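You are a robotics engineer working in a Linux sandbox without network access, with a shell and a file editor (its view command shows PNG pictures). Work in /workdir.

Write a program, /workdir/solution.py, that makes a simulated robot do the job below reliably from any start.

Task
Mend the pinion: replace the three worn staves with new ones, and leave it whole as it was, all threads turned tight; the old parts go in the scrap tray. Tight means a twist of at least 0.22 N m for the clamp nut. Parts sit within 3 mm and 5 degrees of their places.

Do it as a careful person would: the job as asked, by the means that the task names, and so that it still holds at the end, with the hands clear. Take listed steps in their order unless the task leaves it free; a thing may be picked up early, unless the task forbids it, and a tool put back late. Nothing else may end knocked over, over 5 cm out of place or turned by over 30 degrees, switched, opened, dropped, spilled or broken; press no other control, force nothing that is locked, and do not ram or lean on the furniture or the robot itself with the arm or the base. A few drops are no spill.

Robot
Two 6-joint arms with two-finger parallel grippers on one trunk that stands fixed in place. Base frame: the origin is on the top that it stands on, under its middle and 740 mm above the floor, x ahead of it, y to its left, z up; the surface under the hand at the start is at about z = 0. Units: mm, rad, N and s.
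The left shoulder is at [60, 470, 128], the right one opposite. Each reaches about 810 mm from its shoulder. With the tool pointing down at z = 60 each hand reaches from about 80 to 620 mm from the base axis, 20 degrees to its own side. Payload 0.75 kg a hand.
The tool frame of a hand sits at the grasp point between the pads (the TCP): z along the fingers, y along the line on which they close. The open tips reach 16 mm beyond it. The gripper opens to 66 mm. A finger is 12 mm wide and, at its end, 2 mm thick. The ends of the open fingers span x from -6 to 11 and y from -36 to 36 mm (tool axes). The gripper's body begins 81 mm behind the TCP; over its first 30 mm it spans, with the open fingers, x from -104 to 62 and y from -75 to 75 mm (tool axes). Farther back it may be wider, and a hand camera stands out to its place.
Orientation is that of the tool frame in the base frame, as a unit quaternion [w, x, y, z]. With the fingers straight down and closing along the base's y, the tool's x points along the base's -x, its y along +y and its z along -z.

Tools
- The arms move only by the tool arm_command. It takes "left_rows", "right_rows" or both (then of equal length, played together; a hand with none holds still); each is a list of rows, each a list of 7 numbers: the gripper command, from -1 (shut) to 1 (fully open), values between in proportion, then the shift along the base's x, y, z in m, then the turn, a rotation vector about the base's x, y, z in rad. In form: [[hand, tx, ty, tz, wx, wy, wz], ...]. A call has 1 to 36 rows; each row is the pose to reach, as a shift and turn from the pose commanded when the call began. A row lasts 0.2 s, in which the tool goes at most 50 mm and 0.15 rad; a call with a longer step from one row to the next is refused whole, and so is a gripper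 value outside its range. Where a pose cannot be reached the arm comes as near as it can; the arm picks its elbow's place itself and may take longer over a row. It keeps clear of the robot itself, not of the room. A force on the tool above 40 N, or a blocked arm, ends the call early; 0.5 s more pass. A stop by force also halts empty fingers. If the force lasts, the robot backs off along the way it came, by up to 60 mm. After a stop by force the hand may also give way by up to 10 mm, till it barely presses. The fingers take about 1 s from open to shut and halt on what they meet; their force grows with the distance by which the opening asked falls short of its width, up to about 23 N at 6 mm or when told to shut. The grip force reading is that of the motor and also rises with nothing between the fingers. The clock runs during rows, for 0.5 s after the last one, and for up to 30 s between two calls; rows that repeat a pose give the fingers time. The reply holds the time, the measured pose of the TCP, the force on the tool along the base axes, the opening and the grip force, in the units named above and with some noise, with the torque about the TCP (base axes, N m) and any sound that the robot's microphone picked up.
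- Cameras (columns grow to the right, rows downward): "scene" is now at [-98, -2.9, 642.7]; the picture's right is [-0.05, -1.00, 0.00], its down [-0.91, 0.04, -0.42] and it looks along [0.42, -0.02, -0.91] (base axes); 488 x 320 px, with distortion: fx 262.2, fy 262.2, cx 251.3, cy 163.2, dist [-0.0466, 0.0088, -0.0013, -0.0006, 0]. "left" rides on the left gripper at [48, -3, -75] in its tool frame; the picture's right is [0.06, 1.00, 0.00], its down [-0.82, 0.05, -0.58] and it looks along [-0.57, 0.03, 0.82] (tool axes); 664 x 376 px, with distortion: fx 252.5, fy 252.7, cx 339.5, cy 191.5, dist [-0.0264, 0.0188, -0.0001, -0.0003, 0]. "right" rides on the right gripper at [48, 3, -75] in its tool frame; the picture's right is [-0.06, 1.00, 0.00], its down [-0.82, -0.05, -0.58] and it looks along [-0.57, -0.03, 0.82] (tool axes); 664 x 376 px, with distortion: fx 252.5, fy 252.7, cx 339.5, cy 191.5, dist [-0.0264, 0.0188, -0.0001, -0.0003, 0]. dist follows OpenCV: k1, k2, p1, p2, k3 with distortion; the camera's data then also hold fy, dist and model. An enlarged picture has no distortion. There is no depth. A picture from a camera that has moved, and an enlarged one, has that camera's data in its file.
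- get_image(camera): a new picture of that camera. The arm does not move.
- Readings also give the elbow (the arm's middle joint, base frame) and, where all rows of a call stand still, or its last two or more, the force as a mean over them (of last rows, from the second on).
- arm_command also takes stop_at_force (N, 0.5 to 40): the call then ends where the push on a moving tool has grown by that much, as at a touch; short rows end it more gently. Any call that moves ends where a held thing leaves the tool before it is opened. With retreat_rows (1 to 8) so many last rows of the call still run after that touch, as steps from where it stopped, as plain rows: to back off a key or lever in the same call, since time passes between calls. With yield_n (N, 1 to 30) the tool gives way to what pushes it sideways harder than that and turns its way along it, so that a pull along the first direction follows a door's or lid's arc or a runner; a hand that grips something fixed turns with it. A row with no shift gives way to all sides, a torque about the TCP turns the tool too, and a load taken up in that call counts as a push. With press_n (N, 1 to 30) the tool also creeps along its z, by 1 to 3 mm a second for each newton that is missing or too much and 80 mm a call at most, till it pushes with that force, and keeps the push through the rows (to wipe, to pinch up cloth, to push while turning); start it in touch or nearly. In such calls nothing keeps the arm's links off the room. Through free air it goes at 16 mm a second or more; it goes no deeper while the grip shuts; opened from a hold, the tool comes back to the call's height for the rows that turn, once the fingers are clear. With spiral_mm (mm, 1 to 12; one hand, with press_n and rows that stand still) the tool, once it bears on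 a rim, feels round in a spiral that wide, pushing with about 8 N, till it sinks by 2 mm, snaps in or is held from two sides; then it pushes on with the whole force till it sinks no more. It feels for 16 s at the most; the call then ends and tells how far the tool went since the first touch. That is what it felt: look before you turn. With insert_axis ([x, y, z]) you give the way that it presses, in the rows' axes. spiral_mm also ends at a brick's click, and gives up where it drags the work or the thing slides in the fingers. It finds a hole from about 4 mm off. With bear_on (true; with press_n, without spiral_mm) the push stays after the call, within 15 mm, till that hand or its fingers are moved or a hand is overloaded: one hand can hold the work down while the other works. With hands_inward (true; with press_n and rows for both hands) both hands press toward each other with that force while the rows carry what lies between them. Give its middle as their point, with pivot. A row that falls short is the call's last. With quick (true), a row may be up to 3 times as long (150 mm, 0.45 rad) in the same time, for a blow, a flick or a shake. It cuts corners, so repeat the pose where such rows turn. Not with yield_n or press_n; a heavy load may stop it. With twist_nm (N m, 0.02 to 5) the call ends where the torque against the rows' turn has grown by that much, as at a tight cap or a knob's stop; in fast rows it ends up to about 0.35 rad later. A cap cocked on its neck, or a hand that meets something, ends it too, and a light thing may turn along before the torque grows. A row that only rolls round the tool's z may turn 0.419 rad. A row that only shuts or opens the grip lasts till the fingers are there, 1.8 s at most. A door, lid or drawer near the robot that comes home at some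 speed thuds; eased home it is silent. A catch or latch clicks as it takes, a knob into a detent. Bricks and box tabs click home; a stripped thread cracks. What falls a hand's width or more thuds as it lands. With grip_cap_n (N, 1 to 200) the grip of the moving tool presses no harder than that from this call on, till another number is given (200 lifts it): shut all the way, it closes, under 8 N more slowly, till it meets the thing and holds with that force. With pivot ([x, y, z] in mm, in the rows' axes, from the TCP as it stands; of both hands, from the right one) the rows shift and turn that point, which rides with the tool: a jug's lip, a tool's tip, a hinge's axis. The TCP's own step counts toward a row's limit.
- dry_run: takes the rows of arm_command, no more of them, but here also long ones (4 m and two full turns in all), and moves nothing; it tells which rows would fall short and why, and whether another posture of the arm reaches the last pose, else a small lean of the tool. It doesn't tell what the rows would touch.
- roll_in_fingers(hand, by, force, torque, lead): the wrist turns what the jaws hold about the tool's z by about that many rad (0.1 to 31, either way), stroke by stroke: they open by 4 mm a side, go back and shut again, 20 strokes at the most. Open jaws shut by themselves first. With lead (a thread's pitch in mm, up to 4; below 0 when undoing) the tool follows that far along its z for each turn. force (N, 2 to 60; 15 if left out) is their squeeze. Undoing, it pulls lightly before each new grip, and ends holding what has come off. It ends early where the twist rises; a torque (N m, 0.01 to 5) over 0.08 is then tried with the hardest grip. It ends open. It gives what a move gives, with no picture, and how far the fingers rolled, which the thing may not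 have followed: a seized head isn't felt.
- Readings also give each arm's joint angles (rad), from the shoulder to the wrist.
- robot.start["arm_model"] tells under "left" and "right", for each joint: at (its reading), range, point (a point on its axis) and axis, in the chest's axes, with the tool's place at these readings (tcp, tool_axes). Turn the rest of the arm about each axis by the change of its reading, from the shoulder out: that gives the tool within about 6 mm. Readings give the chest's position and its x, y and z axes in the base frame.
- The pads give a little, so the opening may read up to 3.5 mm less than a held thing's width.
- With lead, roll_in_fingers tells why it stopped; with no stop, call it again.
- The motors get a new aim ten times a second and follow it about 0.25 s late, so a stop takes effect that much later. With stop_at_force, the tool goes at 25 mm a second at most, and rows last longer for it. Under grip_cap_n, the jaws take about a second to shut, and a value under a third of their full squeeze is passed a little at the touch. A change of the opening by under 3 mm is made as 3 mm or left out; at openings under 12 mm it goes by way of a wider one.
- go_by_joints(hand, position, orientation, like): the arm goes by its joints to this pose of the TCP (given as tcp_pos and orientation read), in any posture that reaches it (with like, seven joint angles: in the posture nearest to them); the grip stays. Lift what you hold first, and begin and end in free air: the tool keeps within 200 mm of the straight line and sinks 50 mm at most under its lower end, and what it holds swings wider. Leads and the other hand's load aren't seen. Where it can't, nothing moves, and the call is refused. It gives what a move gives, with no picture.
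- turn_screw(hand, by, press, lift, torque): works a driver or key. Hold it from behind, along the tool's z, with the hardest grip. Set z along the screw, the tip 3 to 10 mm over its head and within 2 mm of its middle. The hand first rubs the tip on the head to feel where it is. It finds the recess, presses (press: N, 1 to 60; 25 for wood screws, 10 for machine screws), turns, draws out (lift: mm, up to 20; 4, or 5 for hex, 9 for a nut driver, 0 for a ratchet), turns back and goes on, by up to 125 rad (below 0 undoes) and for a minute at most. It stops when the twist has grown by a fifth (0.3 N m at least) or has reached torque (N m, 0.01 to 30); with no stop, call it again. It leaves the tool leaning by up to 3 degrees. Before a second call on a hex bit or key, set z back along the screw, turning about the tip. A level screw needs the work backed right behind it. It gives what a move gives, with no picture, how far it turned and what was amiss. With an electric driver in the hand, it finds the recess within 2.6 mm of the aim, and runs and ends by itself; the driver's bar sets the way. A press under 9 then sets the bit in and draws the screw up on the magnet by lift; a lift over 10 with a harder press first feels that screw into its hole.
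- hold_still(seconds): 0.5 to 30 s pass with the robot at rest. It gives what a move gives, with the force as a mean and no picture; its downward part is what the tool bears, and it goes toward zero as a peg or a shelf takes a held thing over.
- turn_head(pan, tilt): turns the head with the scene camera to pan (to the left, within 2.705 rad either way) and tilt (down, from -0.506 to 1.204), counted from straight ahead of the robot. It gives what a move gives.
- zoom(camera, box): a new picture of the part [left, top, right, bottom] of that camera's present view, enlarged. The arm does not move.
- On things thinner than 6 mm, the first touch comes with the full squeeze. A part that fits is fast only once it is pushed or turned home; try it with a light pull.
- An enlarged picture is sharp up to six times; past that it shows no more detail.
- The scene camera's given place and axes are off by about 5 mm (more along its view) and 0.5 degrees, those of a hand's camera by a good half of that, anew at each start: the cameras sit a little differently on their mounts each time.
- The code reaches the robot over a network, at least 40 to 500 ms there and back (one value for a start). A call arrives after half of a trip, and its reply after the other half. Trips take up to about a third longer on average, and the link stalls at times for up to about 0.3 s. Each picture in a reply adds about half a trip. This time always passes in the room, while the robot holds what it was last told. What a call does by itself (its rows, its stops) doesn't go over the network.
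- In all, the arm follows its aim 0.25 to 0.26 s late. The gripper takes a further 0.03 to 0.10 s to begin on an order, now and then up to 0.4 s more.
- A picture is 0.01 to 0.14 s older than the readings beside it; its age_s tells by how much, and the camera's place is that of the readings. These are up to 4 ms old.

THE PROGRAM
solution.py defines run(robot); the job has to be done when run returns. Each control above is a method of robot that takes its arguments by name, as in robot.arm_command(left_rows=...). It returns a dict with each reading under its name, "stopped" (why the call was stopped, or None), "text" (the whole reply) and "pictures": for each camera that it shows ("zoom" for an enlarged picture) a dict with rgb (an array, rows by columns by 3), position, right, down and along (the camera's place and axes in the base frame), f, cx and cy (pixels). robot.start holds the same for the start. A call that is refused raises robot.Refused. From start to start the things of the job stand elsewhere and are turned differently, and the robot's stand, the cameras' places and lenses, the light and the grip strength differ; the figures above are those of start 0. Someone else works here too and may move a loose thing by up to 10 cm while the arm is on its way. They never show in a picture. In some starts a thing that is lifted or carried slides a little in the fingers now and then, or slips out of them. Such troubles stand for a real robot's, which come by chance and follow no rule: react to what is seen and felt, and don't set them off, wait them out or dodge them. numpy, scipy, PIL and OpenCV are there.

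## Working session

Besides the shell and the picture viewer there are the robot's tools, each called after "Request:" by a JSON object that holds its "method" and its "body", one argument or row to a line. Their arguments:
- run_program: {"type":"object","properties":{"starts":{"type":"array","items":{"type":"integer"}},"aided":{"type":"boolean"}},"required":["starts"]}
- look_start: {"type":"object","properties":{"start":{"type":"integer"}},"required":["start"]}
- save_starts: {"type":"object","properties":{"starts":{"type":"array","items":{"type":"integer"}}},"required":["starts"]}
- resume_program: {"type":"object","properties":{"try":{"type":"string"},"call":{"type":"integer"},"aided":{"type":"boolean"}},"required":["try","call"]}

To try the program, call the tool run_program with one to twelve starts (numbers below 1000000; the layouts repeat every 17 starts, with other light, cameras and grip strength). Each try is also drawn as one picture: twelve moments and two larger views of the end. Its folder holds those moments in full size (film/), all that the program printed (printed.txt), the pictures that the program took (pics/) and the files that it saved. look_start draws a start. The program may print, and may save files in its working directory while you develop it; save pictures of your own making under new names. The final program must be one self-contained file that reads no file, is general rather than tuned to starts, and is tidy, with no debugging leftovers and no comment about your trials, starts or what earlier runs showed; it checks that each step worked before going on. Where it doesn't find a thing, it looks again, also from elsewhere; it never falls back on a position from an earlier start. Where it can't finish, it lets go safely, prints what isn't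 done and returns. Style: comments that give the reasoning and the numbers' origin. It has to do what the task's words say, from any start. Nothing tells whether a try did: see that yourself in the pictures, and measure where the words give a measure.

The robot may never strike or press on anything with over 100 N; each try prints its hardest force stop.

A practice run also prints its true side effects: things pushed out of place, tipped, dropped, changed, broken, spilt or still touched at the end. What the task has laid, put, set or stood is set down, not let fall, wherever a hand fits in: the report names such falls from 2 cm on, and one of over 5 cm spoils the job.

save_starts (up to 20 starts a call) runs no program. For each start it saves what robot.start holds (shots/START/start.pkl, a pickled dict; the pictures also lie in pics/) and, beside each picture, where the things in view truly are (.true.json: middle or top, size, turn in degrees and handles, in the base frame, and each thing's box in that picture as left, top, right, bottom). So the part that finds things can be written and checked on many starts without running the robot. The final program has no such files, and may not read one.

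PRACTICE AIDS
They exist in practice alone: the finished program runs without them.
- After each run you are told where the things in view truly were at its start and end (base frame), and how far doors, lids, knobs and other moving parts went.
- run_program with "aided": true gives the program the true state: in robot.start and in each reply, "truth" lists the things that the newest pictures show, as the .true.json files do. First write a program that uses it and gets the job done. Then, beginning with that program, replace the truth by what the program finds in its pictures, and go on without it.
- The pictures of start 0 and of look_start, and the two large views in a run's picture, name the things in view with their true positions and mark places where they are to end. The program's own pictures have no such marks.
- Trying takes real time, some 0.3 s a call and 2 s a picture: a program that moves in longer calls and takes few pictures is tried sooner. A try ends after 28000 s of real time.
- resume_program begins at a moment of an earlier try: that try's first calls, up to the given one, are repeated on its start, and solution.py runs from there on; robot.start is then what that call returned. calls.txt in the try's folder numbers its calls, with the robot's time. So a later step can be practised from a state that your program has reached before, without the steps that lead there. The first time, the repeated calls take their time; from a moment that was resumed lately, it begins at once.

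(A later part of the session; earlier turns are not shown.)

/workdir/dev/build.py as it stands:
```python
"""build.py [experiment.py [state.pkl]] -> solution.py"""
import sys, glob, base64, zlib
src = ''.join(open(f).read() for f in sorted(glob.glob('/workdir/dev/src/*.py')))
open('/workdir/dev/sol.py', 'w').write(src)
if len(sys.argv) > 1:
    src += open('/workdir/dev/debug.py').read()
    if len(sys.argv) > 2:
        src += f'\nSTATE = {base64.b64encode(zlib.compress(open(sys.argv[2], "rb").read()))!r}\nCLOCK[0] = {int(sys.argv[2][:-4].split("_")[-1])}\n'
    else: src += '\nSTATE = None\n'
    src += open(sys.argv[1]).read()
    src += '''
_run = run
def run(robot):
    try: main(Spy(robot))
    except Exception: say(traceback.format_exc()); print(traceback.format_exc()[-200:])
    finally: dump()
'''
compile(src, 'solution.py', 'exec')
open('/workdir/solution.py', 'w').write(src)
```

Request:
{"method": "run_program", "body": {
  "starts": [63,64,65,66,67,68,69,70,71,72,73,74]
}}

```text
start 63: the program ran to its end; ended at 1353 s after 478 calls; force stops 0; side effects: none; picture: runs/054_start63/film.png
truly, at the start (base frame, mm): pale stave middle [295.0, -10.0, 76.0], turned -90.0 degrees; pale stave middle [224.0, 347.0, 54.0], turned -81.0 degrees; pale stave middle [345.0, 40.0, 76.0], turned -90.0 degrees; pale stave middle [330.0, 75.0, 76.0], turned -90.0 degrees; pale stave middle [233.0, 288.0, 54.0], turned -81.0 degrees; pale stave middle [260.0, 75.0, 76.0], turned -90.0 degrees; pale stave middle [242.0, 229.0, 54.0], turned -81.0 degrees; pale stave middle [260.0, 5.0, 76.0], turned -90.0 degrees; top disc middle [295.0, 40.0, 133.0], turned -90.0 degrees; clamp nut middle [295.0, 40.0, 165.0], turned -90.0 degrees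; worn stave middle [330.0, 5.0, 76.0], turned -90.0 degrees; worn stave middle [295.0, 90.0, 76.0], turned -90.0 degrees; worn stave middle [245.0, 40.0, 76.0], turned -90.0 degrees; scrap top [275.0, -242.0, 4.0], turned -61.0 degrees; stave rack middle [233.0, 288.0, 8.0], turned -81.0 degrees; scrap tray middle [275.0, -242.0, 18.0], turned -61.0 degrees
truly, at the end (base frame, mm): pale stave middle [295.0, -10.0, 76.0], turned -90.0 degrees; pale stave middle [295.0, 90.0, 76.0], turned -176.0 degrees; pale stave middle [330.0, 75.0, 76.0], turned -90.0 degrees; pale stave middle [246.0, 40.0, 76.0], turned -76.0 degrees; pale stave middle [260.0, 75.0, 76.0], turned -90.0 degrees; pale stave middle [331.0, 5.0, 76.0], turned 61.0 degrees; pale stave middle [260.0, 5.0, 76.0], turned -90.0 degrees; top disc middle [295.0, 40.0, 133.0], turned -89.0 degrees; clamp nut middle [295.0, 40.0, 165.0], turned -1.0 degrees; worn stave middle [273.0, -229.0, 14.0], turned 29.0 degrees; worn stave middle [301.0, -219.0, 14.0], turned -151.0 degrees; worn stave middle [248.0, -249.0, 14.0], turned -151.0 degrees; scrap top [275.0, -242.0, 4.0], turned -61.0 degrees; stave rack middle [233.0, 288.0, 8.0], turned -81.0 degrees; scrap tray middle [275.0, -242.0, 18.0], turned -61.0 degrees; lantern leaflet middle [551.0, -229.0, 133.0], turned -90.0 degrees
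The pinion is mended.

start 64: the program ran to its end; ended at 1098 s after 479 calls; force stops 0; side effects: none; picture: runs/054_start64/film.png
truly, at the start (base frame, mm): pale stave middle [384.0, 325.0, 54.0], turned -118.0 degrees; pale stave middle [355.0, 272.0, 54.0], turned -118.0 degrees; pale stave middle [160.0, 75.0, 76.0], turned -90.0 degrees; pale stave middle [326.0, 219.0, 54.0], turned -118.0 degrees; pale stave middle [160.0, 5.0, 76.0], turned -90.0 degrees; top disc middle [195.0, 40.0, 133.0], turned -90.0 degrees; clamp nut middle [195.0, 40.0, 165.0], turned -90.0 degrees; worn stave middle [145.0, 40.0, 76.0], turned -90.0 degrees; scrap top [265.0, -191.0, 4.0], turned -59.0 degrees; stave rack middle [355.0, 272.0, 8.0], turned -118.0 degrees; scrap tray middle [265.0, -191.0, 18.0], turned -59.0 degrees; lantern leaflet middle [482.0, -146.0, 133.0], turned -91.0 degrees
truly, at the end (base frame, mm): pale stave middle [195.0, -10.0, 76.0], turned -90.0 degrees; pale stave middle [230.0, 5.0, 76.0], turned 7.0 degrees; pale stave middle [245.0, 40.0, 76.0], turned -90.0 degrees; pale stave middle [230.0, 75.0, 76.0], turned -90.0 degrees; pale stave middle [145.0, 40.0, 76.0], turned -120.0 degrees; pale stave middle [160.0, 75.0, 76.0], turned -90.0 degrees; pale stave middle [195.0, 90.0, 76.0], turned 158.0 degrees; pale stave middle [160.0, 5.0, 76.0], turned -90.0 degrees; top disc middle [195.0, 40.0, 133.0], turned -90.0 degrees; clamp nut middle [195.0, 40.0, 165.0], turned -11.0 degrees; worn stave middle [262.0, -183.0, 14.0], turned 31.0 degrees; worn stave middle [287.0, -164.0, 14.0], turned 31.0 degrees; worn stave middle [236.0, -198.0, 14.0], turned -149.0 degrees; scrap top [265.0, -191.0, 4.0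], turned -59.0 degrees; stave rack middle [355.0, 272.0, 8.0], turned -118.0 degrees; scrap tray middle [265.0, -191.0, 18.0], turned -59.0 degrees
The pinion is mended.

start 65: the program ran to its end; ended at 1139 s after 497 calls; force stops 0; side effects: none; picture: runs/054_start65/film.png
truly, at the start (base frame, mm): pale stave middle [295.0, -10.0, 76.0], turned -90.0 degrees; pale stave middle [217.0, 276.0, 54.0], turned -98.0 degrees; pale stave middle [330.0, 75.0, 76.0], turned -90.0 degrees; pale stave middle [209.0, 216.0, 54.0], turned -98.0 degrees; pale stave middle [260.0, 75.0, 76.0], turned -90.0 degrees; pale stave middle [200.0, 157.0, 54.0], turned -98.0 degrees; pale stave middle [260.0, 5.0, 76.0], turned -90.0 degrees; top disc middle [295.0, 40.0, 133.0], turned -90.0 degrees; clamp nut middle [295.0, 40.0, 165.0], turned -90.0 degrees; worn stave middle [330.0, 5.0, 76.0], turned -90.0 degrees; worn stave middle [295.0, 90.0, 76.0], turned -90.0 degrees; worn stave middle [245.0, 40.0, 76.0], turned -90.0 degrees; scrap top [266.0, -213.0, 4.0], turned -80.0 degrees; stave rack middle [209.0, 216.0, 8.0], turned -98.0 degrees; scrap tray middle [266.0, -213.0, 18.0], turned -80.0 degrees
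truly, at the end (base frame, mm): pale stave middle [295.0, -10.0, 76.0], turned -90.0 degrees; pale stave middle [331.0, 5.0, 76.0], turned 48.0 degrees; pale stave middle [330.0, 75.0, 76.0], turned -90.0 degrees; pale stave middle [244.0, 40.0, 76.0], turned -76.0 degrees; pale stave middle [260.0, 75.0, 76.0], turned -90.0 degrees; pale stave middle [295.0, 90.0, 76.0], turned -164.0 degrees; pale stave middle [260.0, 5.0, 76.0], turned -90.0 degrees; top disc middle [295.0, 40.0, 133.0], turned -90.0 degrees; clamp nut middle [295.0, 40.0, 165.0], turned -16.0 degrees; worn stave middle [264.0, -210.0, 14.0], turned 99.0 degrees; worn stave middle [273.0, -253.0, 14.0], turned -80.0 degrees; worn stave middle [256.0, -166.0, 14.0], turned -81.0 degrees; scrap top [266.0, -213.0, 4.0], turned -80.0 degrees; scrap tray middle [266.0, -213.0, 18.0], turned -80.0 degrees; stave rack middle [208.0, 217.0, 8.0], turned -98.0 degrees; lantern leaflet middle [572.0, -195.0, 133.0], turned -100.0 degrees
The pinion is mended.

start 66: the program ran to its end; ended at 1225 s after 469 calls; force stops 0; side effects: none; picture: runs/054_start66/film.png
truly, at the start (base frame, mm): pale stave middle [79.0, 238.0, 54.0], turned -85.0 degrees; pale stave middle [230.0, 75.0, 76.0], turned -90.0 degrees; pale stave middle [85.0, 178.0, 54.0], turned -85.0 degrees; pale stave middle [160.0, 75.0, 76.0], turned -90.0 degrees; pale stave middle [90.0, 118.0, 54.0], turned -85.0 degrees; pale stave middle [160.0, 5.0, 76.0], turned -90.0 degrees; top disc middle [195.0, 40.0, 133.0], turned -90.0 degrees; clamp nut middle [195.0, 40.0, 165.0], turned -90.0 degrees; worn stave middle [145.0, 40.0, 76.0], turned -90.0 degrees; scrap top [184.0, -151.0, 4.0], turned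 -61.0 degrees; stave rack middle [85.0, 178.0, 8.0], turned -85.0 degrees; lantern leaflet middle [443.0, -132.0, 133.0], turned -85.0 degrees
truly, at the end (base frame, mm): pale stave middle [195.0, -10.0, 76.0], turned -90.0 degrees; pale stave middle [195.0, 90.0, 76.0], turned -131.0 degrees; pale stave middle [245.0, 40.0, 76.0], turned -90.0 degrees; pale stave middle [230.0, 75.0, 76.0], turned -90.0 degrees; pale stave middle [145.0, 40.0, 76.0], turned -41.0 degrees; pale stave middle [160.0, 75.0, 76.0], turned -90.0 degrees; pale stave middle [230.0, 4.0, 76.0], turned 92.0 degrees; pale stave middle [160.0, 5.0, 76.0], turned -90.0 degrees; top disc middle [195.0, 40.0, 133.0], turned -90.0 degrees; clamp nut middle [195.0, 40.0, 165.0], turned -10.0 degrees; worn stave middle [180.0, -149.0, 14.0], turned 119.0 degrees; worn stave middle [206.0, -186.0, 14.0], turned 119.0 degrees; worn stave middle [158.0, -109.0, 14.0], turned -61.0 degrees; scrap top [184.0, -151.0, 4.0], turned -61.0 degrees; lantern leaflet middle [443.0, -132.0, 133.0], turned -85.0 degrees; scrap tray middle [184.0, -151.0, 18.0], turned -61.0 degrees
The pinion is mended.

start 67: the program ran to its end; ended at 1187 s after 500 calls; force stops 0; side effects: none; picture: runs/054_start67/film.png
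truly, at the start (base frame, mm): pale stave middle [295.0, -110.0, 76.0], turned -90.0 degrees; pale stave middle [181.0, 290.0, 54.0], turned -80.0 degrees; pale stave middle [330.0, -25.0, 76.0], turned -90.0 degrees; pale stave middle [191.0, 231.0, 54.0], turned -80.0 degrees; pale stave middle [260.0, -25.0, 76.0], turned -90.0 degrees; pale stave middle [202.0, 171.0, 54.0], turned -80.0 degrees; pale stave middle [260.0, -95.0, 76.0], turned -90.0 degrees; top disc middle [295.0, -60.0, 133.0], turned -90.0 degrees; clamp nut middle [295.0, -60.0, 165.0], turned -90.0 degrees; worn stave middle [330.0, -95.0, 76.0], turned -90.0 degrees; worn stave middle [295.0, -10.0, 76.0], turned -90.0 degrees; worn stave middle [245.0, -60.0, 76.0], turned -90.0 degrees; scrap top [227.0, -259.0, 4.0], turned -126.0 degrees; scrap tray middle [227.0, -259.0, 18.0], turned -126.0 degrees; stave rack middle [191.0, 231.0, 8.0], turned -80.0 degrees; lantern leaflet middle [545.0, -263.0, 133.0], turned -86.0 degrees
truly, at the end (base frame, mm): pale stave middle [295.0, -110.0, 76.0], turned -90.0 degrees; pale stave middle [295.0, -10.0, 76.0], turned -152.0 degrees; pale stave middle [345.0, -60.0, 76.0], turned -90.0 degrees; pale stave middle [330.0, -25.0, 76.0], turned -90.0 degrees; pale stave middle [245.0, -60.0, 76.0], turned -74.0 degrees; pale stave middle [260.0, -25.0, 76.0], turned -90.0 degrees; pale stave middle [330.0, -95.0, 76.0], turned 89.0 degrees; pale stave middle [260.0, -95.0, 76.0], turned -90.0 degrees; top disc middle [295.0, -59.0, 133.0], turned -90.0 degrees; clamp nut middle [295.0, -60.0, 165.0], turned 46.0 degrees; worn stave middle [226.0, -257.0, 14.0], turned 144.0 degrees; worn stave middle [252.0, -278.0, 14.0], turned 144.0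 degrees; worn stave middle [202.0, -239.0, 14.0], turned -36.0 degrees; scrap top [228.0, -258.0, 4.0], turned -126.0 degrees; scrap tray middle [228.0, -258.0, 18.0], turned -126.0 degrees; lantern leaflet middle [545.0, -263.0, 133.0], turned -86.0 degrees
The pinion is mended.

start 68: the program ran to its end; ended at 1280 s after 521 calls; force stops 0; side effects: none; picture: runs/054_start68/film.png
truly, at the start (base frame, mm): pale stave middle [298.0, 333.0, 54.0], turned -94.0 degrees; pale stave middle [230.0, 75.0, 76.0], turned -90.0 degrees; pale stave middle [294.0, 273.0, 54.0], turned -94.0 degrees; pale stave middle [160.0, 75.0, 76.0], turned -90.0 degrees; pale stave middle [290.0, 213.0, 54.0], turned -94.0 degrees; pale stave middle [160.0, 5.0, 76.0], turned -90.0 degrees; top disc middle [195.0, 40.0, 133.0], turned -90.0 degrees; clamp nut middle [195.0, 40.0, 165.0], turned -90.0 degrees; worn stave middle [230.0, 5.0, 76.0], turned -90.0 degrees; worn stave middle [145.0, 40.0, 76.0], turned -90.0 degrees; scrap top [234.0, -188.0, 4.0], turned -118.0 degrees; stave rack middle [294.0, 273.0, 8.0], turned -94.0 degrees; lantern leaflet middle [459.0, -210.0, 133.0], turned -90.0 degrees; scrap tray middle [234.0, -188.0, 18.0], turned -118.0 degrees
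truly, at the end (base frame, mm): pale stave middle [195.0, -10.0, 76.0], turned -90.0 degrees; pale stave middle [230.0, 5.0, 76.0], turned 31.0 degrees; pale stave middle [245.0, 40.0, 76.0], turned -90.0 degrees; pale stave middle [230.0, 75.0, 76.0], turned -90.0 degrees; pale stave middle [145.0, 40.0, 76.0], turned -95.0 degrees; pale stave middle [160.0, 75.0, 76.0], turned -90.0 degrees; pale stave middle [195.0, 90.0, 76.0], turned -175.0 degrees; pale stave middle [160.0, 5.0, 76.0], turned -90.0 degrees; top disc middle [195.0, 40.0, 133.0], turned -90.0 degrees; clamp nut middle [195.0, 40.0, 165.0], turned -13.0 degrees; worn stave middle [237.0, -189.0, 14.0], turned 152.0 degrees; worn stave middle [263.0, -206.0, 14.0], turned 151.0 degrees; worn stave middle [211.0, -173.0, 14.0], turned -28.0 degrees; scrap top [235.0, -187.0, 4.0], turned -118.0 degrees; stave rack middle [294.0, 273.0, 8.0], turned -94.0 degrees; lantern leaflet middle [459.0, -210.0, 133.0], turned -90.0 degrees
The pinion is mended.

start 69: the program ran to its end; ended at 1303 s after 587 calls; force stops 0; side effects: none; picture: runs/054_start69/film.png
truly, at the start (base frame, mm): pale stave middle [245.0, -60.0, 76.0], turned -90.0 degrees; pale stave middle [402.0, 280.0, 54.0], turned -108.0 degrees; pale stave middle [280.0, 25.0, 76.0], turned -90.0 degrees; pale stave middle [384.0, 223.0, 54.0], turned -108.0 degrees; pale stave middle [210.0, 25.0, 76.0], turned -90.0 degrees; pale stave middle [365.0, 166.0, 54.0], turned -108.0 degrees; pale stave middle [210.0, -45.0, 76.0], turned -90.0 degrees; top disc middle [245.0, -10.0, 133.0], turned -90.0 degrees; clamp nut middle [245.0, -10.0, 165.0], turned -90.0 degrees; worn stave middle [280.0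, -45.0, 76.0], turned -90.0 degrees; worn stave middle [245.0, 40.0, 76.0], turned -90.0 degrees; worn stave middle [195.0, -10.0, 76.0], turned -90.0 degrees; scrap top [218.0, -265.0, 4.0], turned -106.0 degrees; scrap tray middle [218.0, -265.0, 18.0], turned -106.0 degrees; stave rack middle [384.0, 223.0, 8.0], turned -108.0 degrees; lantern leaflet middle [510.0, -273.0, 133.0], turned -101.0 degrees
truly, at the end (base frame, mm): pale stave middle [245.0, -60.0, 76.0], turned -90.0 degrees; pale stave middle [280.0, -46.0, 76.0], turned 52.0 degrees; pale stave middle [295.0, -10.0, 76.0], turned -90.0 degrees; pale stave middle [280.0, 25.0, 76.0], turned -90.0 degrees; pale stave middle [195.0, -9.0, 76.0], turned -105.0 degrees; pale stave middle [210.0, 25.0, 76.0], turned -90.0 degrees; pale stave middle [245.0, 40.0, 76.0], turned 168.0 degrees; pale stave middle [210.0, -45.0, 76.0], turned -90.0 degrees; top disc middle [245.0, -9.0, 133.0], turned -90.0 degrees; clamp nut middle [245.0, -10.0, 165.0], turned -125.0 degrees; worn stave middle [219.0, -262.0, 14.0], turned 74.0 degrees; worn stave middle [204.0, -304.0, 14.0], turned -105.0 degrees; worn stave middle [228.0, -216.0, 14.0], turned -105.0 degrees; scrap top [219.0, -265.0, 4.0], turned -105.0 degrees; scrap tray middle [219.0, -265.0, 18.0], turned -105.0 degrees; lantern leaflet middle [510.0, -273.0, 133.0], turned -101.0 degrees
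The pinion is mended.

start 70: the program ran to its end; ended at 1191 s after 538 calls; force stops 0; side effects: none; picture: runs/054_start70/film.png
truly, at the start (base frame, mm): pale stave middle [121.0, 337.0, 54.0], turned -83.0 degrees; pale stave middle [128.0, 277.0, 54.0], turned -83.0 degrees; pale stave middle [110.0, 75.0, 76.0], turned -90.0 degrees; pale stave middle [135.0, 217.0, 54.0], turned -83.0 degrees; pale stave middle [110.0, 5.0, 76.0], turned -90.0 degrees; top disc middle [145.0, 40.0, 133.0], turned -90.0 degrees; clamp nut middle [145.0, 40.0, 165.0], turned -90.0 degrees; worn stave middle [95.0, 40.0, 76.0], turned -90.0 degrees; scrap top [152.0, -180.0, 4.0], turned -126.0 degrees; stave rack middle [128.0, 277.0, 8.0], turned -83.0 degrees; lantern leaflet middle [401.0, -137.0, 133.0], turned -96.0 degrees
truly, at the end (base frame, mm): pale stave middle [145.0, -10.0, 76.0], turned -90.0 degrees; pale stave middle [145.0, 90.0, 76.0], turned -131.0 degrees; pale stave middle [180.0, 75.0, 76.0], turned -90.0 degrees; pale stave middle [95.0, 39.0, 76.0], turned -73.0 degrees; pale stave middle [110.0, 75.0, 76.0], turned -90.0 degrees; pale stave middle [180.0, 5.0, 76.0], turned 87.0 degrees; pale stave middle [110.0, 5.0, 76.0], turned -90.0 degrees; top disc middle [145.0, 40.0, 133.0], turned -90.0 degrees; clamp nut middle [145.0, 40.0, 165.0], turned -17.0 degrees; worn stave middle [150.0, -176.0, 14.0], turned 144.0 degrees; worn stave middle [174.0, -197.0, 14.0], turned 144.0 degrees; worn stave middle [125.0, -157.0, 14.0], turned -36.0 degrees; scrap top [154.0, -175.0, 4.0], turned -126.0 degrees; lantern leaflet middle [401.0, -137.0, 133.0], turned -96.0 degrees; stave rack middle [128.0, 279.0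, 8.0], turned -83.0 degrees; scrap tray middle [154.0, -175.0, 18.0], turned -126.0 degrees
The pinion is mended.

start 71: the program ran to its end; ended at 1289 s after 523 calls; force stops 0; side effects: none; picture: runs/054_start71/film.png
truly, at the start (base frame, mm): pale stave middle [354.0, 307.0, 54.0], turned -95.0 degrees; pale stave middle [349.0, 247.0, 54.0], turned -95.0 degrees; pale stave middle [160.0, 75.0, 76.0], turned -90.0 degrees; pale stave middle [344.0, 187.0, 54.0], turned -95.0 degrees; pale stave middle [160.0, 5.0, 76.0], turned -90.0 degrees; top disc middle [195.0, 40.0, 133.0], turned -90.0 degrees; clamp nut middle [195.0, 40.0, 165.0], turned -90.0 degrees; worn stave middle [145.0, 40.0, 76.0], turned -90.0 degrees; scrap top [164.0, -217.0, 4.0], turned -60.0 degrees; stave rack middle [349.0, 247.0, 8.0], turned -95.0 degrees; scrap tray middle [164.0, -217.0, 18.0], turned -60.0 degrees
truly, at the end (base frame, mm): pale stave middle [195.0, -10.0, 76.0], turned -90.0 degrees; pale stave middle [230.0, 5.0, 76.0], turned 33.0 degrees; pale stave middle [245.0, 40.0, 76.0], turned -90.0 degrees; pale stave middle [230.0, 75.0, 76.0], turned -90.0 degrees; pale stave middle [146.0, 39.0, 76.0], turned -105.0 degrees; pale stave middle [160.0, 75.0, 76.0], turned -90.0 degrees; pale stave middle [195.0, 90.0, 76.0], turned -176.0 degrees; pale stave middle [160.0, 5.0, 76.0], turned -90.0 degrees; top disc middle [195.0, 40.0, 133.0], turned -90.0 degrees; clamp nut middle [195.0, 40.0, 165.0], turned 169.0 degrees; worn stave middle [160.0, -210.0, 14.0], turned 31.0 degrees; worn stave middle [188.0, -197.0, 14.0], turned 32.0 degrees; worn stave middle [135.0, -228.0, 14.0], turned -150.0 degrees; scrap top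 [164.0, -217.0, 4.0], turned -60.0 degrees; stave rack middle [349.0, 248.0, 8.0], turned -95.0 degrees; scrap tray middle [164.0, -217.0, 18.0], turned -60.0 degrees
The pinion is mended.

start 72: the program ran to its end; ended at 1226 s after 561 calls; force stops 0; side effects: none; picture: runs/054_start72/film.png
truly, at the start (base frame, mm): pale stave middle [245.0, -10.0, 76.0], turned -90.0 degrees; pale stave middle [376.0, 271.0, 54.0], turned -59.0 degrees; pale stave middle [280.0, 75.0, 76.0], turned -90.0 degrees; pale stave middle [407.0, 219.0, 54.0], turned -59.0 degrees; pale stave middle [210.0, 75.0, 76.0], turned -90.0 degrees; pale stave middle [438.0, 168.0, 54.0], turned -59.0 degrees; pale stave middle [210.0, 5.0, 76.0], turned -90.0 degrees; top disc middle [245.0, 40.0, 133.0], turned -90.0 degrees; clamp nut middle [245.0, 40.0, 165.0], turned -90.0 degrees; worn stave middle [280.0, 5.0, 76.0], turned -90.0 degrees; worn stave middle [245.0, 90.0, 76.0], turned -90.0 degrees; worn stave middle [195.0, 40.0, 76.0], turned -90.0 degrees; scrap top [289.0, -172.0, 4.0], turned -59.0 degrees; stave rack middle [407.0, 219.0, 8.0], turned -59.0 degrees; lantern leaflet middle [536.0, -228.0, 133.0], turned -100.0 degrees; scrap tray middle [289.0, -172.0, 18.0], turned -59.0 degrees
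truly, at the end (base frame, mm): pale stave middle [245.0, -10.0, 76.0], turned -90.0 degrees; pale stave middle [245.0, 90.0, 76.0], turned -151.0 degrees; pale stave middle [295.0, 40.0, 76.0], turned -90.0 degrees; pale stave middle [280.0, 75.0, 76.0], turned -90.0 degrees; pale stave middle [195.0, 40.0, 76.0], turned -55.0 degrees; pale stave middle [210.0, 75.0, 76.0], turned -90.0 degrees; pale stave middle [280.0, 4.0, 76.0], turned 86.0 degrees; pale stave middle [210.0, 5.0, 76.0], turned -90.0 degrees; top disc middle [245.0, 40.0, 133.0], turned -89.0 degrees; clamp nut middle [245.0, 40.0, 165.0], turned -6.0 degrees; worn stave middle [288.0, -165.0, 14.0], turned 31.0 degrees; worn stave middle [313.0, -149.0, 14.0], turned -149.0 degrees; worn stave middle [263.0, -185.0, 14.0], turned -149.0 degrees; scrap top [289.0, -172.0, 4.0], turned -59.0 degrees; stave rack middle [407.0, 219.0, 8.0], turned -59.0 degrees; lantern leaflet middle [536.0, -228.0, 133.0], turned -100.0 degrees
The pinion is mended.

start 73: the program ran to its end; ended at 1123 s after 536 calls; force stops 0; side effects: none; picture: runs/054_start73/film.png
truly, at the start (base frame, mm): pale stave middle [245.0, -60.0, 76.0], turned -90.0 degrees; pale stave middle [196.0, 330.0, 54.0], turned -112.0 degrees; pale stave middle [280.0, 25.0, 76.0], turned -90.0 degrees; pale stave middle [174.0, 275.0, 54.0], turned -112.0 degrees; pale stave middle [210.0, 25.0, 76.0], turned -90.0 degrees; pale stave middle [152.0, 219.0, 54.0], turned -112.0 degrees; pale stave middle [210.0, -45.0, 76.0], turned -90.0 degrees; top disc middle [245.0, -10.0, 133.0], turned -90.0 degrees; clamp nut middle [245.0, -10.0, 165.0], turned -90.0 degrees; worn stave middle [280.0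, -45.0, 76.0], turned -90.0 degrees; worn stave middle [245.0, 40.0, 76.0], turned -90.0 degrees; worn stave middle [195.0, -10.0, 76.0], turned -90.0 degrees; scrap top [300.0, -205.0, 4.0], turned -105.0 degrees; stave rack middle [174.0, 275.0, 8.0], turned -112.0 degrees; scrap tray middle [300.0, -205.0, 18.0], turned -105.0 degrees; lantern leaflet middle [544.0, -191.0, 133.0], turned -91.0 degrees
truly, at the end (base frame, mm): pale stave middle [245.0, -60.0, 76.0], turned -90.0 degrees; pale stave middle [280.0, -45.0, 76.0], turned 52.0 degrees; pale stave middle [295.0, -10.0, 76.0], turned -90.0 degrees; pale stave middle [280.0, 25.0, 76.0], turned -90.0 degrees; pale stave middle [195.0, -10.0, 76.0], turned -102.0 degrees; pale stave middle [210.0, 25.0, 76.0], turned -90.0 degrees; pale stave middle [245.0, 40.0, 76.0], turned -168.0 degrees; pale stave middle [210.0, -45.0, 76.0], turned -90.0 degrees; top disc middle [245.0, -10.0, 133.0], turned -90.0 degrees; clamp nut middle [245.0, -10.0, 165.0], turned -124.0 degrees; worn stave middle [301.0, -205.0, 14.0], turned 165.0 degrees; worn stave middle [330.0, -214.0, 14.0], turned -15.0 degrees; worn stave middle [272.0, -196.0, 14.0], turned -15.0 degrees; scrap top [301.0, -203.0, 4.0], turned -105.0 degrees; stave rack middle [174.0, 276.0, 8.0], turned -112.0 degrees; scrap tray middle [301.0, -203.0, 18.0], turned -105.0 degrees
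The pinion is mended.

start 74: the program ran to its end; ended at 1239 s after 547 calls; force stops 0; side effects: none; picture: runs/054_start74/film.png
truly, at the start (base frame, mm): pale stave middle [114.0, 330.0, 54.0], turned -68.0 degrees; pale stave middle [230.0, 75.0, 76.0], turned -90.0 degrees; pale stave middle [137.0, 274.0, 54.0], turned -68.0 degrees; pale stave middle [160.0, 75.0, 76.0], turned -90.0 degrees; pale stave middle [160.0, 219.0, 54.0], turned -68.0 degrees; pale stave middle [160.0, 5.0, 76.0], turned -90.0 degrees; top disc middle [195.0, 40.0, 133.0], turned -90.0 degrees; clamp nut middle [195.0, 40.0, 165.0], turned -90.0 degrees; worn stave middle [230.0, 5.0, 76.0], turned -90.0 degrees; worn stave middle [145.0, 40.0, 76.0], turned -90.0 degrees; scrap top [213.0, -235.0, 4.0], turned -75.0 degrees; stave rack middle [137.0, 274.0, 8.0], turned -68.0 degrees; scrap tray middle [213.0, -235.0, 18.0], turned -75.0 degrees; lantern leaflet middle [453.0, -101.0, 133.0], turned -91.0 degrees
truly, at the end (base frame, mm): pale stave middle [195.0, -10.0, 76.0], turned -90.0 degrees; pale stave middle [195.0, 90.0, 76.0], turned -44.0 degrees; pale stave middle [245.0, 40.0, 76.0], turned -90.0 degrees; pale stave middle [230.0, 75.0, 76.0], turned -90.0 degrees; pale stave middle [145.0, 40.0, 76.0], turned -42.0 degrees; pale stave middle [160.0, 75.0, 76.0], turned -90.0 degrees; pale stave middle [230.0, 4.0, 76.0], turned 92.0 degrees; pale stave middle [160.0, 5.0, 76.0], turned -90.0 degrees; top disc middle [195.0, 40.0, 133.0], turned -90.0 degrees; clamp nut middle [195.0, 40.0, 165.0], turned -10.0 degrees; worn stave middle [210.0, -233.0, 14.0], turned 105.0 degrees; worn stave middle [223.0, -273.0, 14.0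], turned -75.0 degrees; worn stave middle [198.0, -186.0, 14.0], turned -75.0 degrees; scrap top [215.0, -234.0, 4.0], turned -75.0 degrees; scrap tray middle [215.0, -234.0, 18.0], turned -75.0 degrees; stave rack middle [136.0, 275.0, 8.0], turned -68.0 degrees
The pinion is mended.
```

```bash
cd /workdir && ls dev | head -80 && cat dev/tr.sh && bash dev/tr.sh 054 | cut -c1-220 | head -120
```

```text
a1.py
a2.py
a3.py
a4.py
a5.py
a6.py
a7.py
build.py
debug.py
e1.py
e2.py
e3.py
e4.py
e5.py
ed.py
ins.py
lib0.py
lib1.py
m1.py
off.py
poses.pkl
slips.py
sol.py
src
src_022
src_029
src_031
src_032
src_037
src_042
src_045
src_049
src_052
t1.py
t10.py
t11.py
t12.py
t13.py
t14.py
t15.py
t16.py
t17.py
t18.py
t19.py
t2.py
t20.py
t21.py
t22.py
t23.py
t24.py
t25.py
t26.py
t27.py
t28.py
t3.py
t30.py
t31.py
t32.py
t33.py
t34.py
t4.py
t40.py
t41.py
t42.py
t43.py
t44.py
t5.py
t6.py
t7.py
t8.py
t9.py
tr.sh
vis0.py
vw.py
x1.py
x2.py
x3.py
x4.py
x5.py
x6.py
#!/bin/bash
# tr.sh run-number : troubles per start
for d in /workdir/runs/$1_*; do echo "--- $(basename $d)"; grep '!!\|== \|LOOSE\|STOPPED\|Error\|LOOKM' $d/say.txt | sed 's/ real [0-9]*//; s/ [a-z_]*<[a-z_]*$//' | grep -v 'it lost its hold' | awk '/== /{s=s" "$4;next}{if(s)print " =="s; s=""; print substr($0,1,150)}END{print " =="s}'; done
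--- 054_start63
 == survey nut_off disc_off find_worn scrap scrap scrap renew renew renew disc_on
[324 951s] !! Mishap the top disc does not go down
 == nut_on tighten let_go
--- 054_start64
 == survey nut_off disc_off find_worn scrap scrap scrap renew renew renew disc_on nut_on tighten let_go
--- 054_start65
 == survey nut_off disc_off find_worn scrap scrap scrap renew renew renew disc_on nut_on tighten let_go
--- 054_start66
 == survey nut_off disc_off find_worn scrap scrap scrap renew renew renew disc_on nut_on tighten let_go
--- 054_start67
 == survey nut_off disc_off find_worn scrap scrap scrap renew renew renew disc_on nut_on tighten let_go
--- 054_start68
 == survey nut_off
[109 306s] STOPPED arm_command stopped in row 5 (left hand): the held thing left the tool; the commanded pose is now the measured one
[109 306s] !! Mishap the left arm was stopped: stopped in row 5 (left hand): the held thing left the tool; the commanded pose is now the measured one
 == disc_off
[159 437s] STOPPED arm_command stopped in row 17 (left hand): the held thing left the tool; the commanded pose is now the measured one
[159 437s] !! Mishap the left arm was stopped: stopped in row 17 (left hand): the held thing left the tool; the commanded pose is now the measured one
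 == find_worn scrap scrap scrap renew renew renew disc_on nut_on tighten let_go
--- 054_start69
 == survey nut_off disc_off find_worn scrap scrap scrap renew renew renew disc_on nut_on tighten let_go
--- 054_start70
 == survey nut_off disc_off find_worn scrap scrap scrap renew renew renew disc_on nut_on tighten let_go
--- 054_start71
 == survey nut_off
[117 331s] STOPPED arm_command stopped in row 12 (left hand): the held thing left the tool; the commanded pose is now the measured one
[117 331s] !! Mishap the left arm was stopped: stopped in row 12 (left hand): the held thing left the tool; the commanded pose is now the measured one
 == disc_off find_worn scrap scrap scrap renew renew renew disc_on nut_on tighten let_go
--- 054_start72
 == survey nut_off
[117 312s] STOPPED arm_command stopped in row 5 (left hand): the held thing left the tool; the commanded pose is now the measured one
[117 312s] !! Mishap the left arm was stopped: stopped in row 5 (left hand): the held thing left the tool; the commanded pose is now the measured one
 == disc_off find_worn scrap scrap scrap renew renew renew disc_on nut_on tighten let_go
--- 054_start73
 == survey nut_off disc_off find_worn scrap scrap scrap renew renew renew disc_on nut_on tighten let_go
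--- 054_start74
 == survey nut_off disc_off find_worn scrap scrap scrap renew renew
[253 679s] !! Mishap the stave does not go into its hole in the opened pinion
 == renew disc_on
[301 794s] !! Mishap the fingers shut to 0 mm, not to 41
 == nut_on tighten let_go
```

```bash
cd /workdir && cp -r dev/src dev/src_054 && python3 dev/build.py && wc solution.py && python3 -m pyflakes solution.py 2>&1 | head; grep -n -i 'debug\|trial\|run [0-9]\|start [0-9]\|open(\|pickle\|truth\|say(' solution.py | head -20; awk 'length>120' solution.py | wc -l; sed -n 1,60p solution.py
```

```text
  2169  14785 113197 solution.py
python3.13: No module named pyflakes
0
"""Mend the lantern pinion: nut off, top disc off, three worn staves out, three new ones in, disc and nut back.

Units are mm and rad, in the base frame. The arms read their pose some degrees wrong and stick in their joints, so
each arm is first calibrated against the top disc's holes, and each fit is made from a close look with a hand camera.
"""
import copy
from collections import namedtuple
from contextlib import suppress

import cv2
import numpy as np
from scipy import ndimage
from scipy.optimize import least_squares
from scipy.spatial import ConvexHull
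from scipy.spatial.transform import Rotation

X, Y, Z = np.eye(3)
DOWN = np.diag([-1.0, 1.0, -1.0])       # the tool's axes with the fingers straight down


class Trouble(Exception):
    """A step that could not be made to work; its text says why."""


class Mishap(Trouble):
    """One try at a step went wrong; the step may be tried again."""


def unit(v):
    v = np.asarray(v, float)
    return v / np.maximum(np.linalg.norm(v, axis=-1, keepdims=True), 1e-12)


def turn(rotvec):
    return Rotation.from_rotvec(rotvec).as_matrix()


def rotvec(matrix):
    return Rotation.from_matrix(matrix).as_rotvec()


def heading(angle):
    return np.array([np.cos(angle), np.sin(angle), 0.0])


def bearing(v):
    return np.arctan2(v[1], v[0])


def wrap(angle, period=2 * np.pi):
    return (angle + period / 2) % period - period / 2


def at_height(point, z):
    return np.array([point[0], point[1], z], float)


def gap(a, b):
    """Distance between two points, seen from above."""
    return np.hypot(a[0] - b[0], a[1] - b[1])
```

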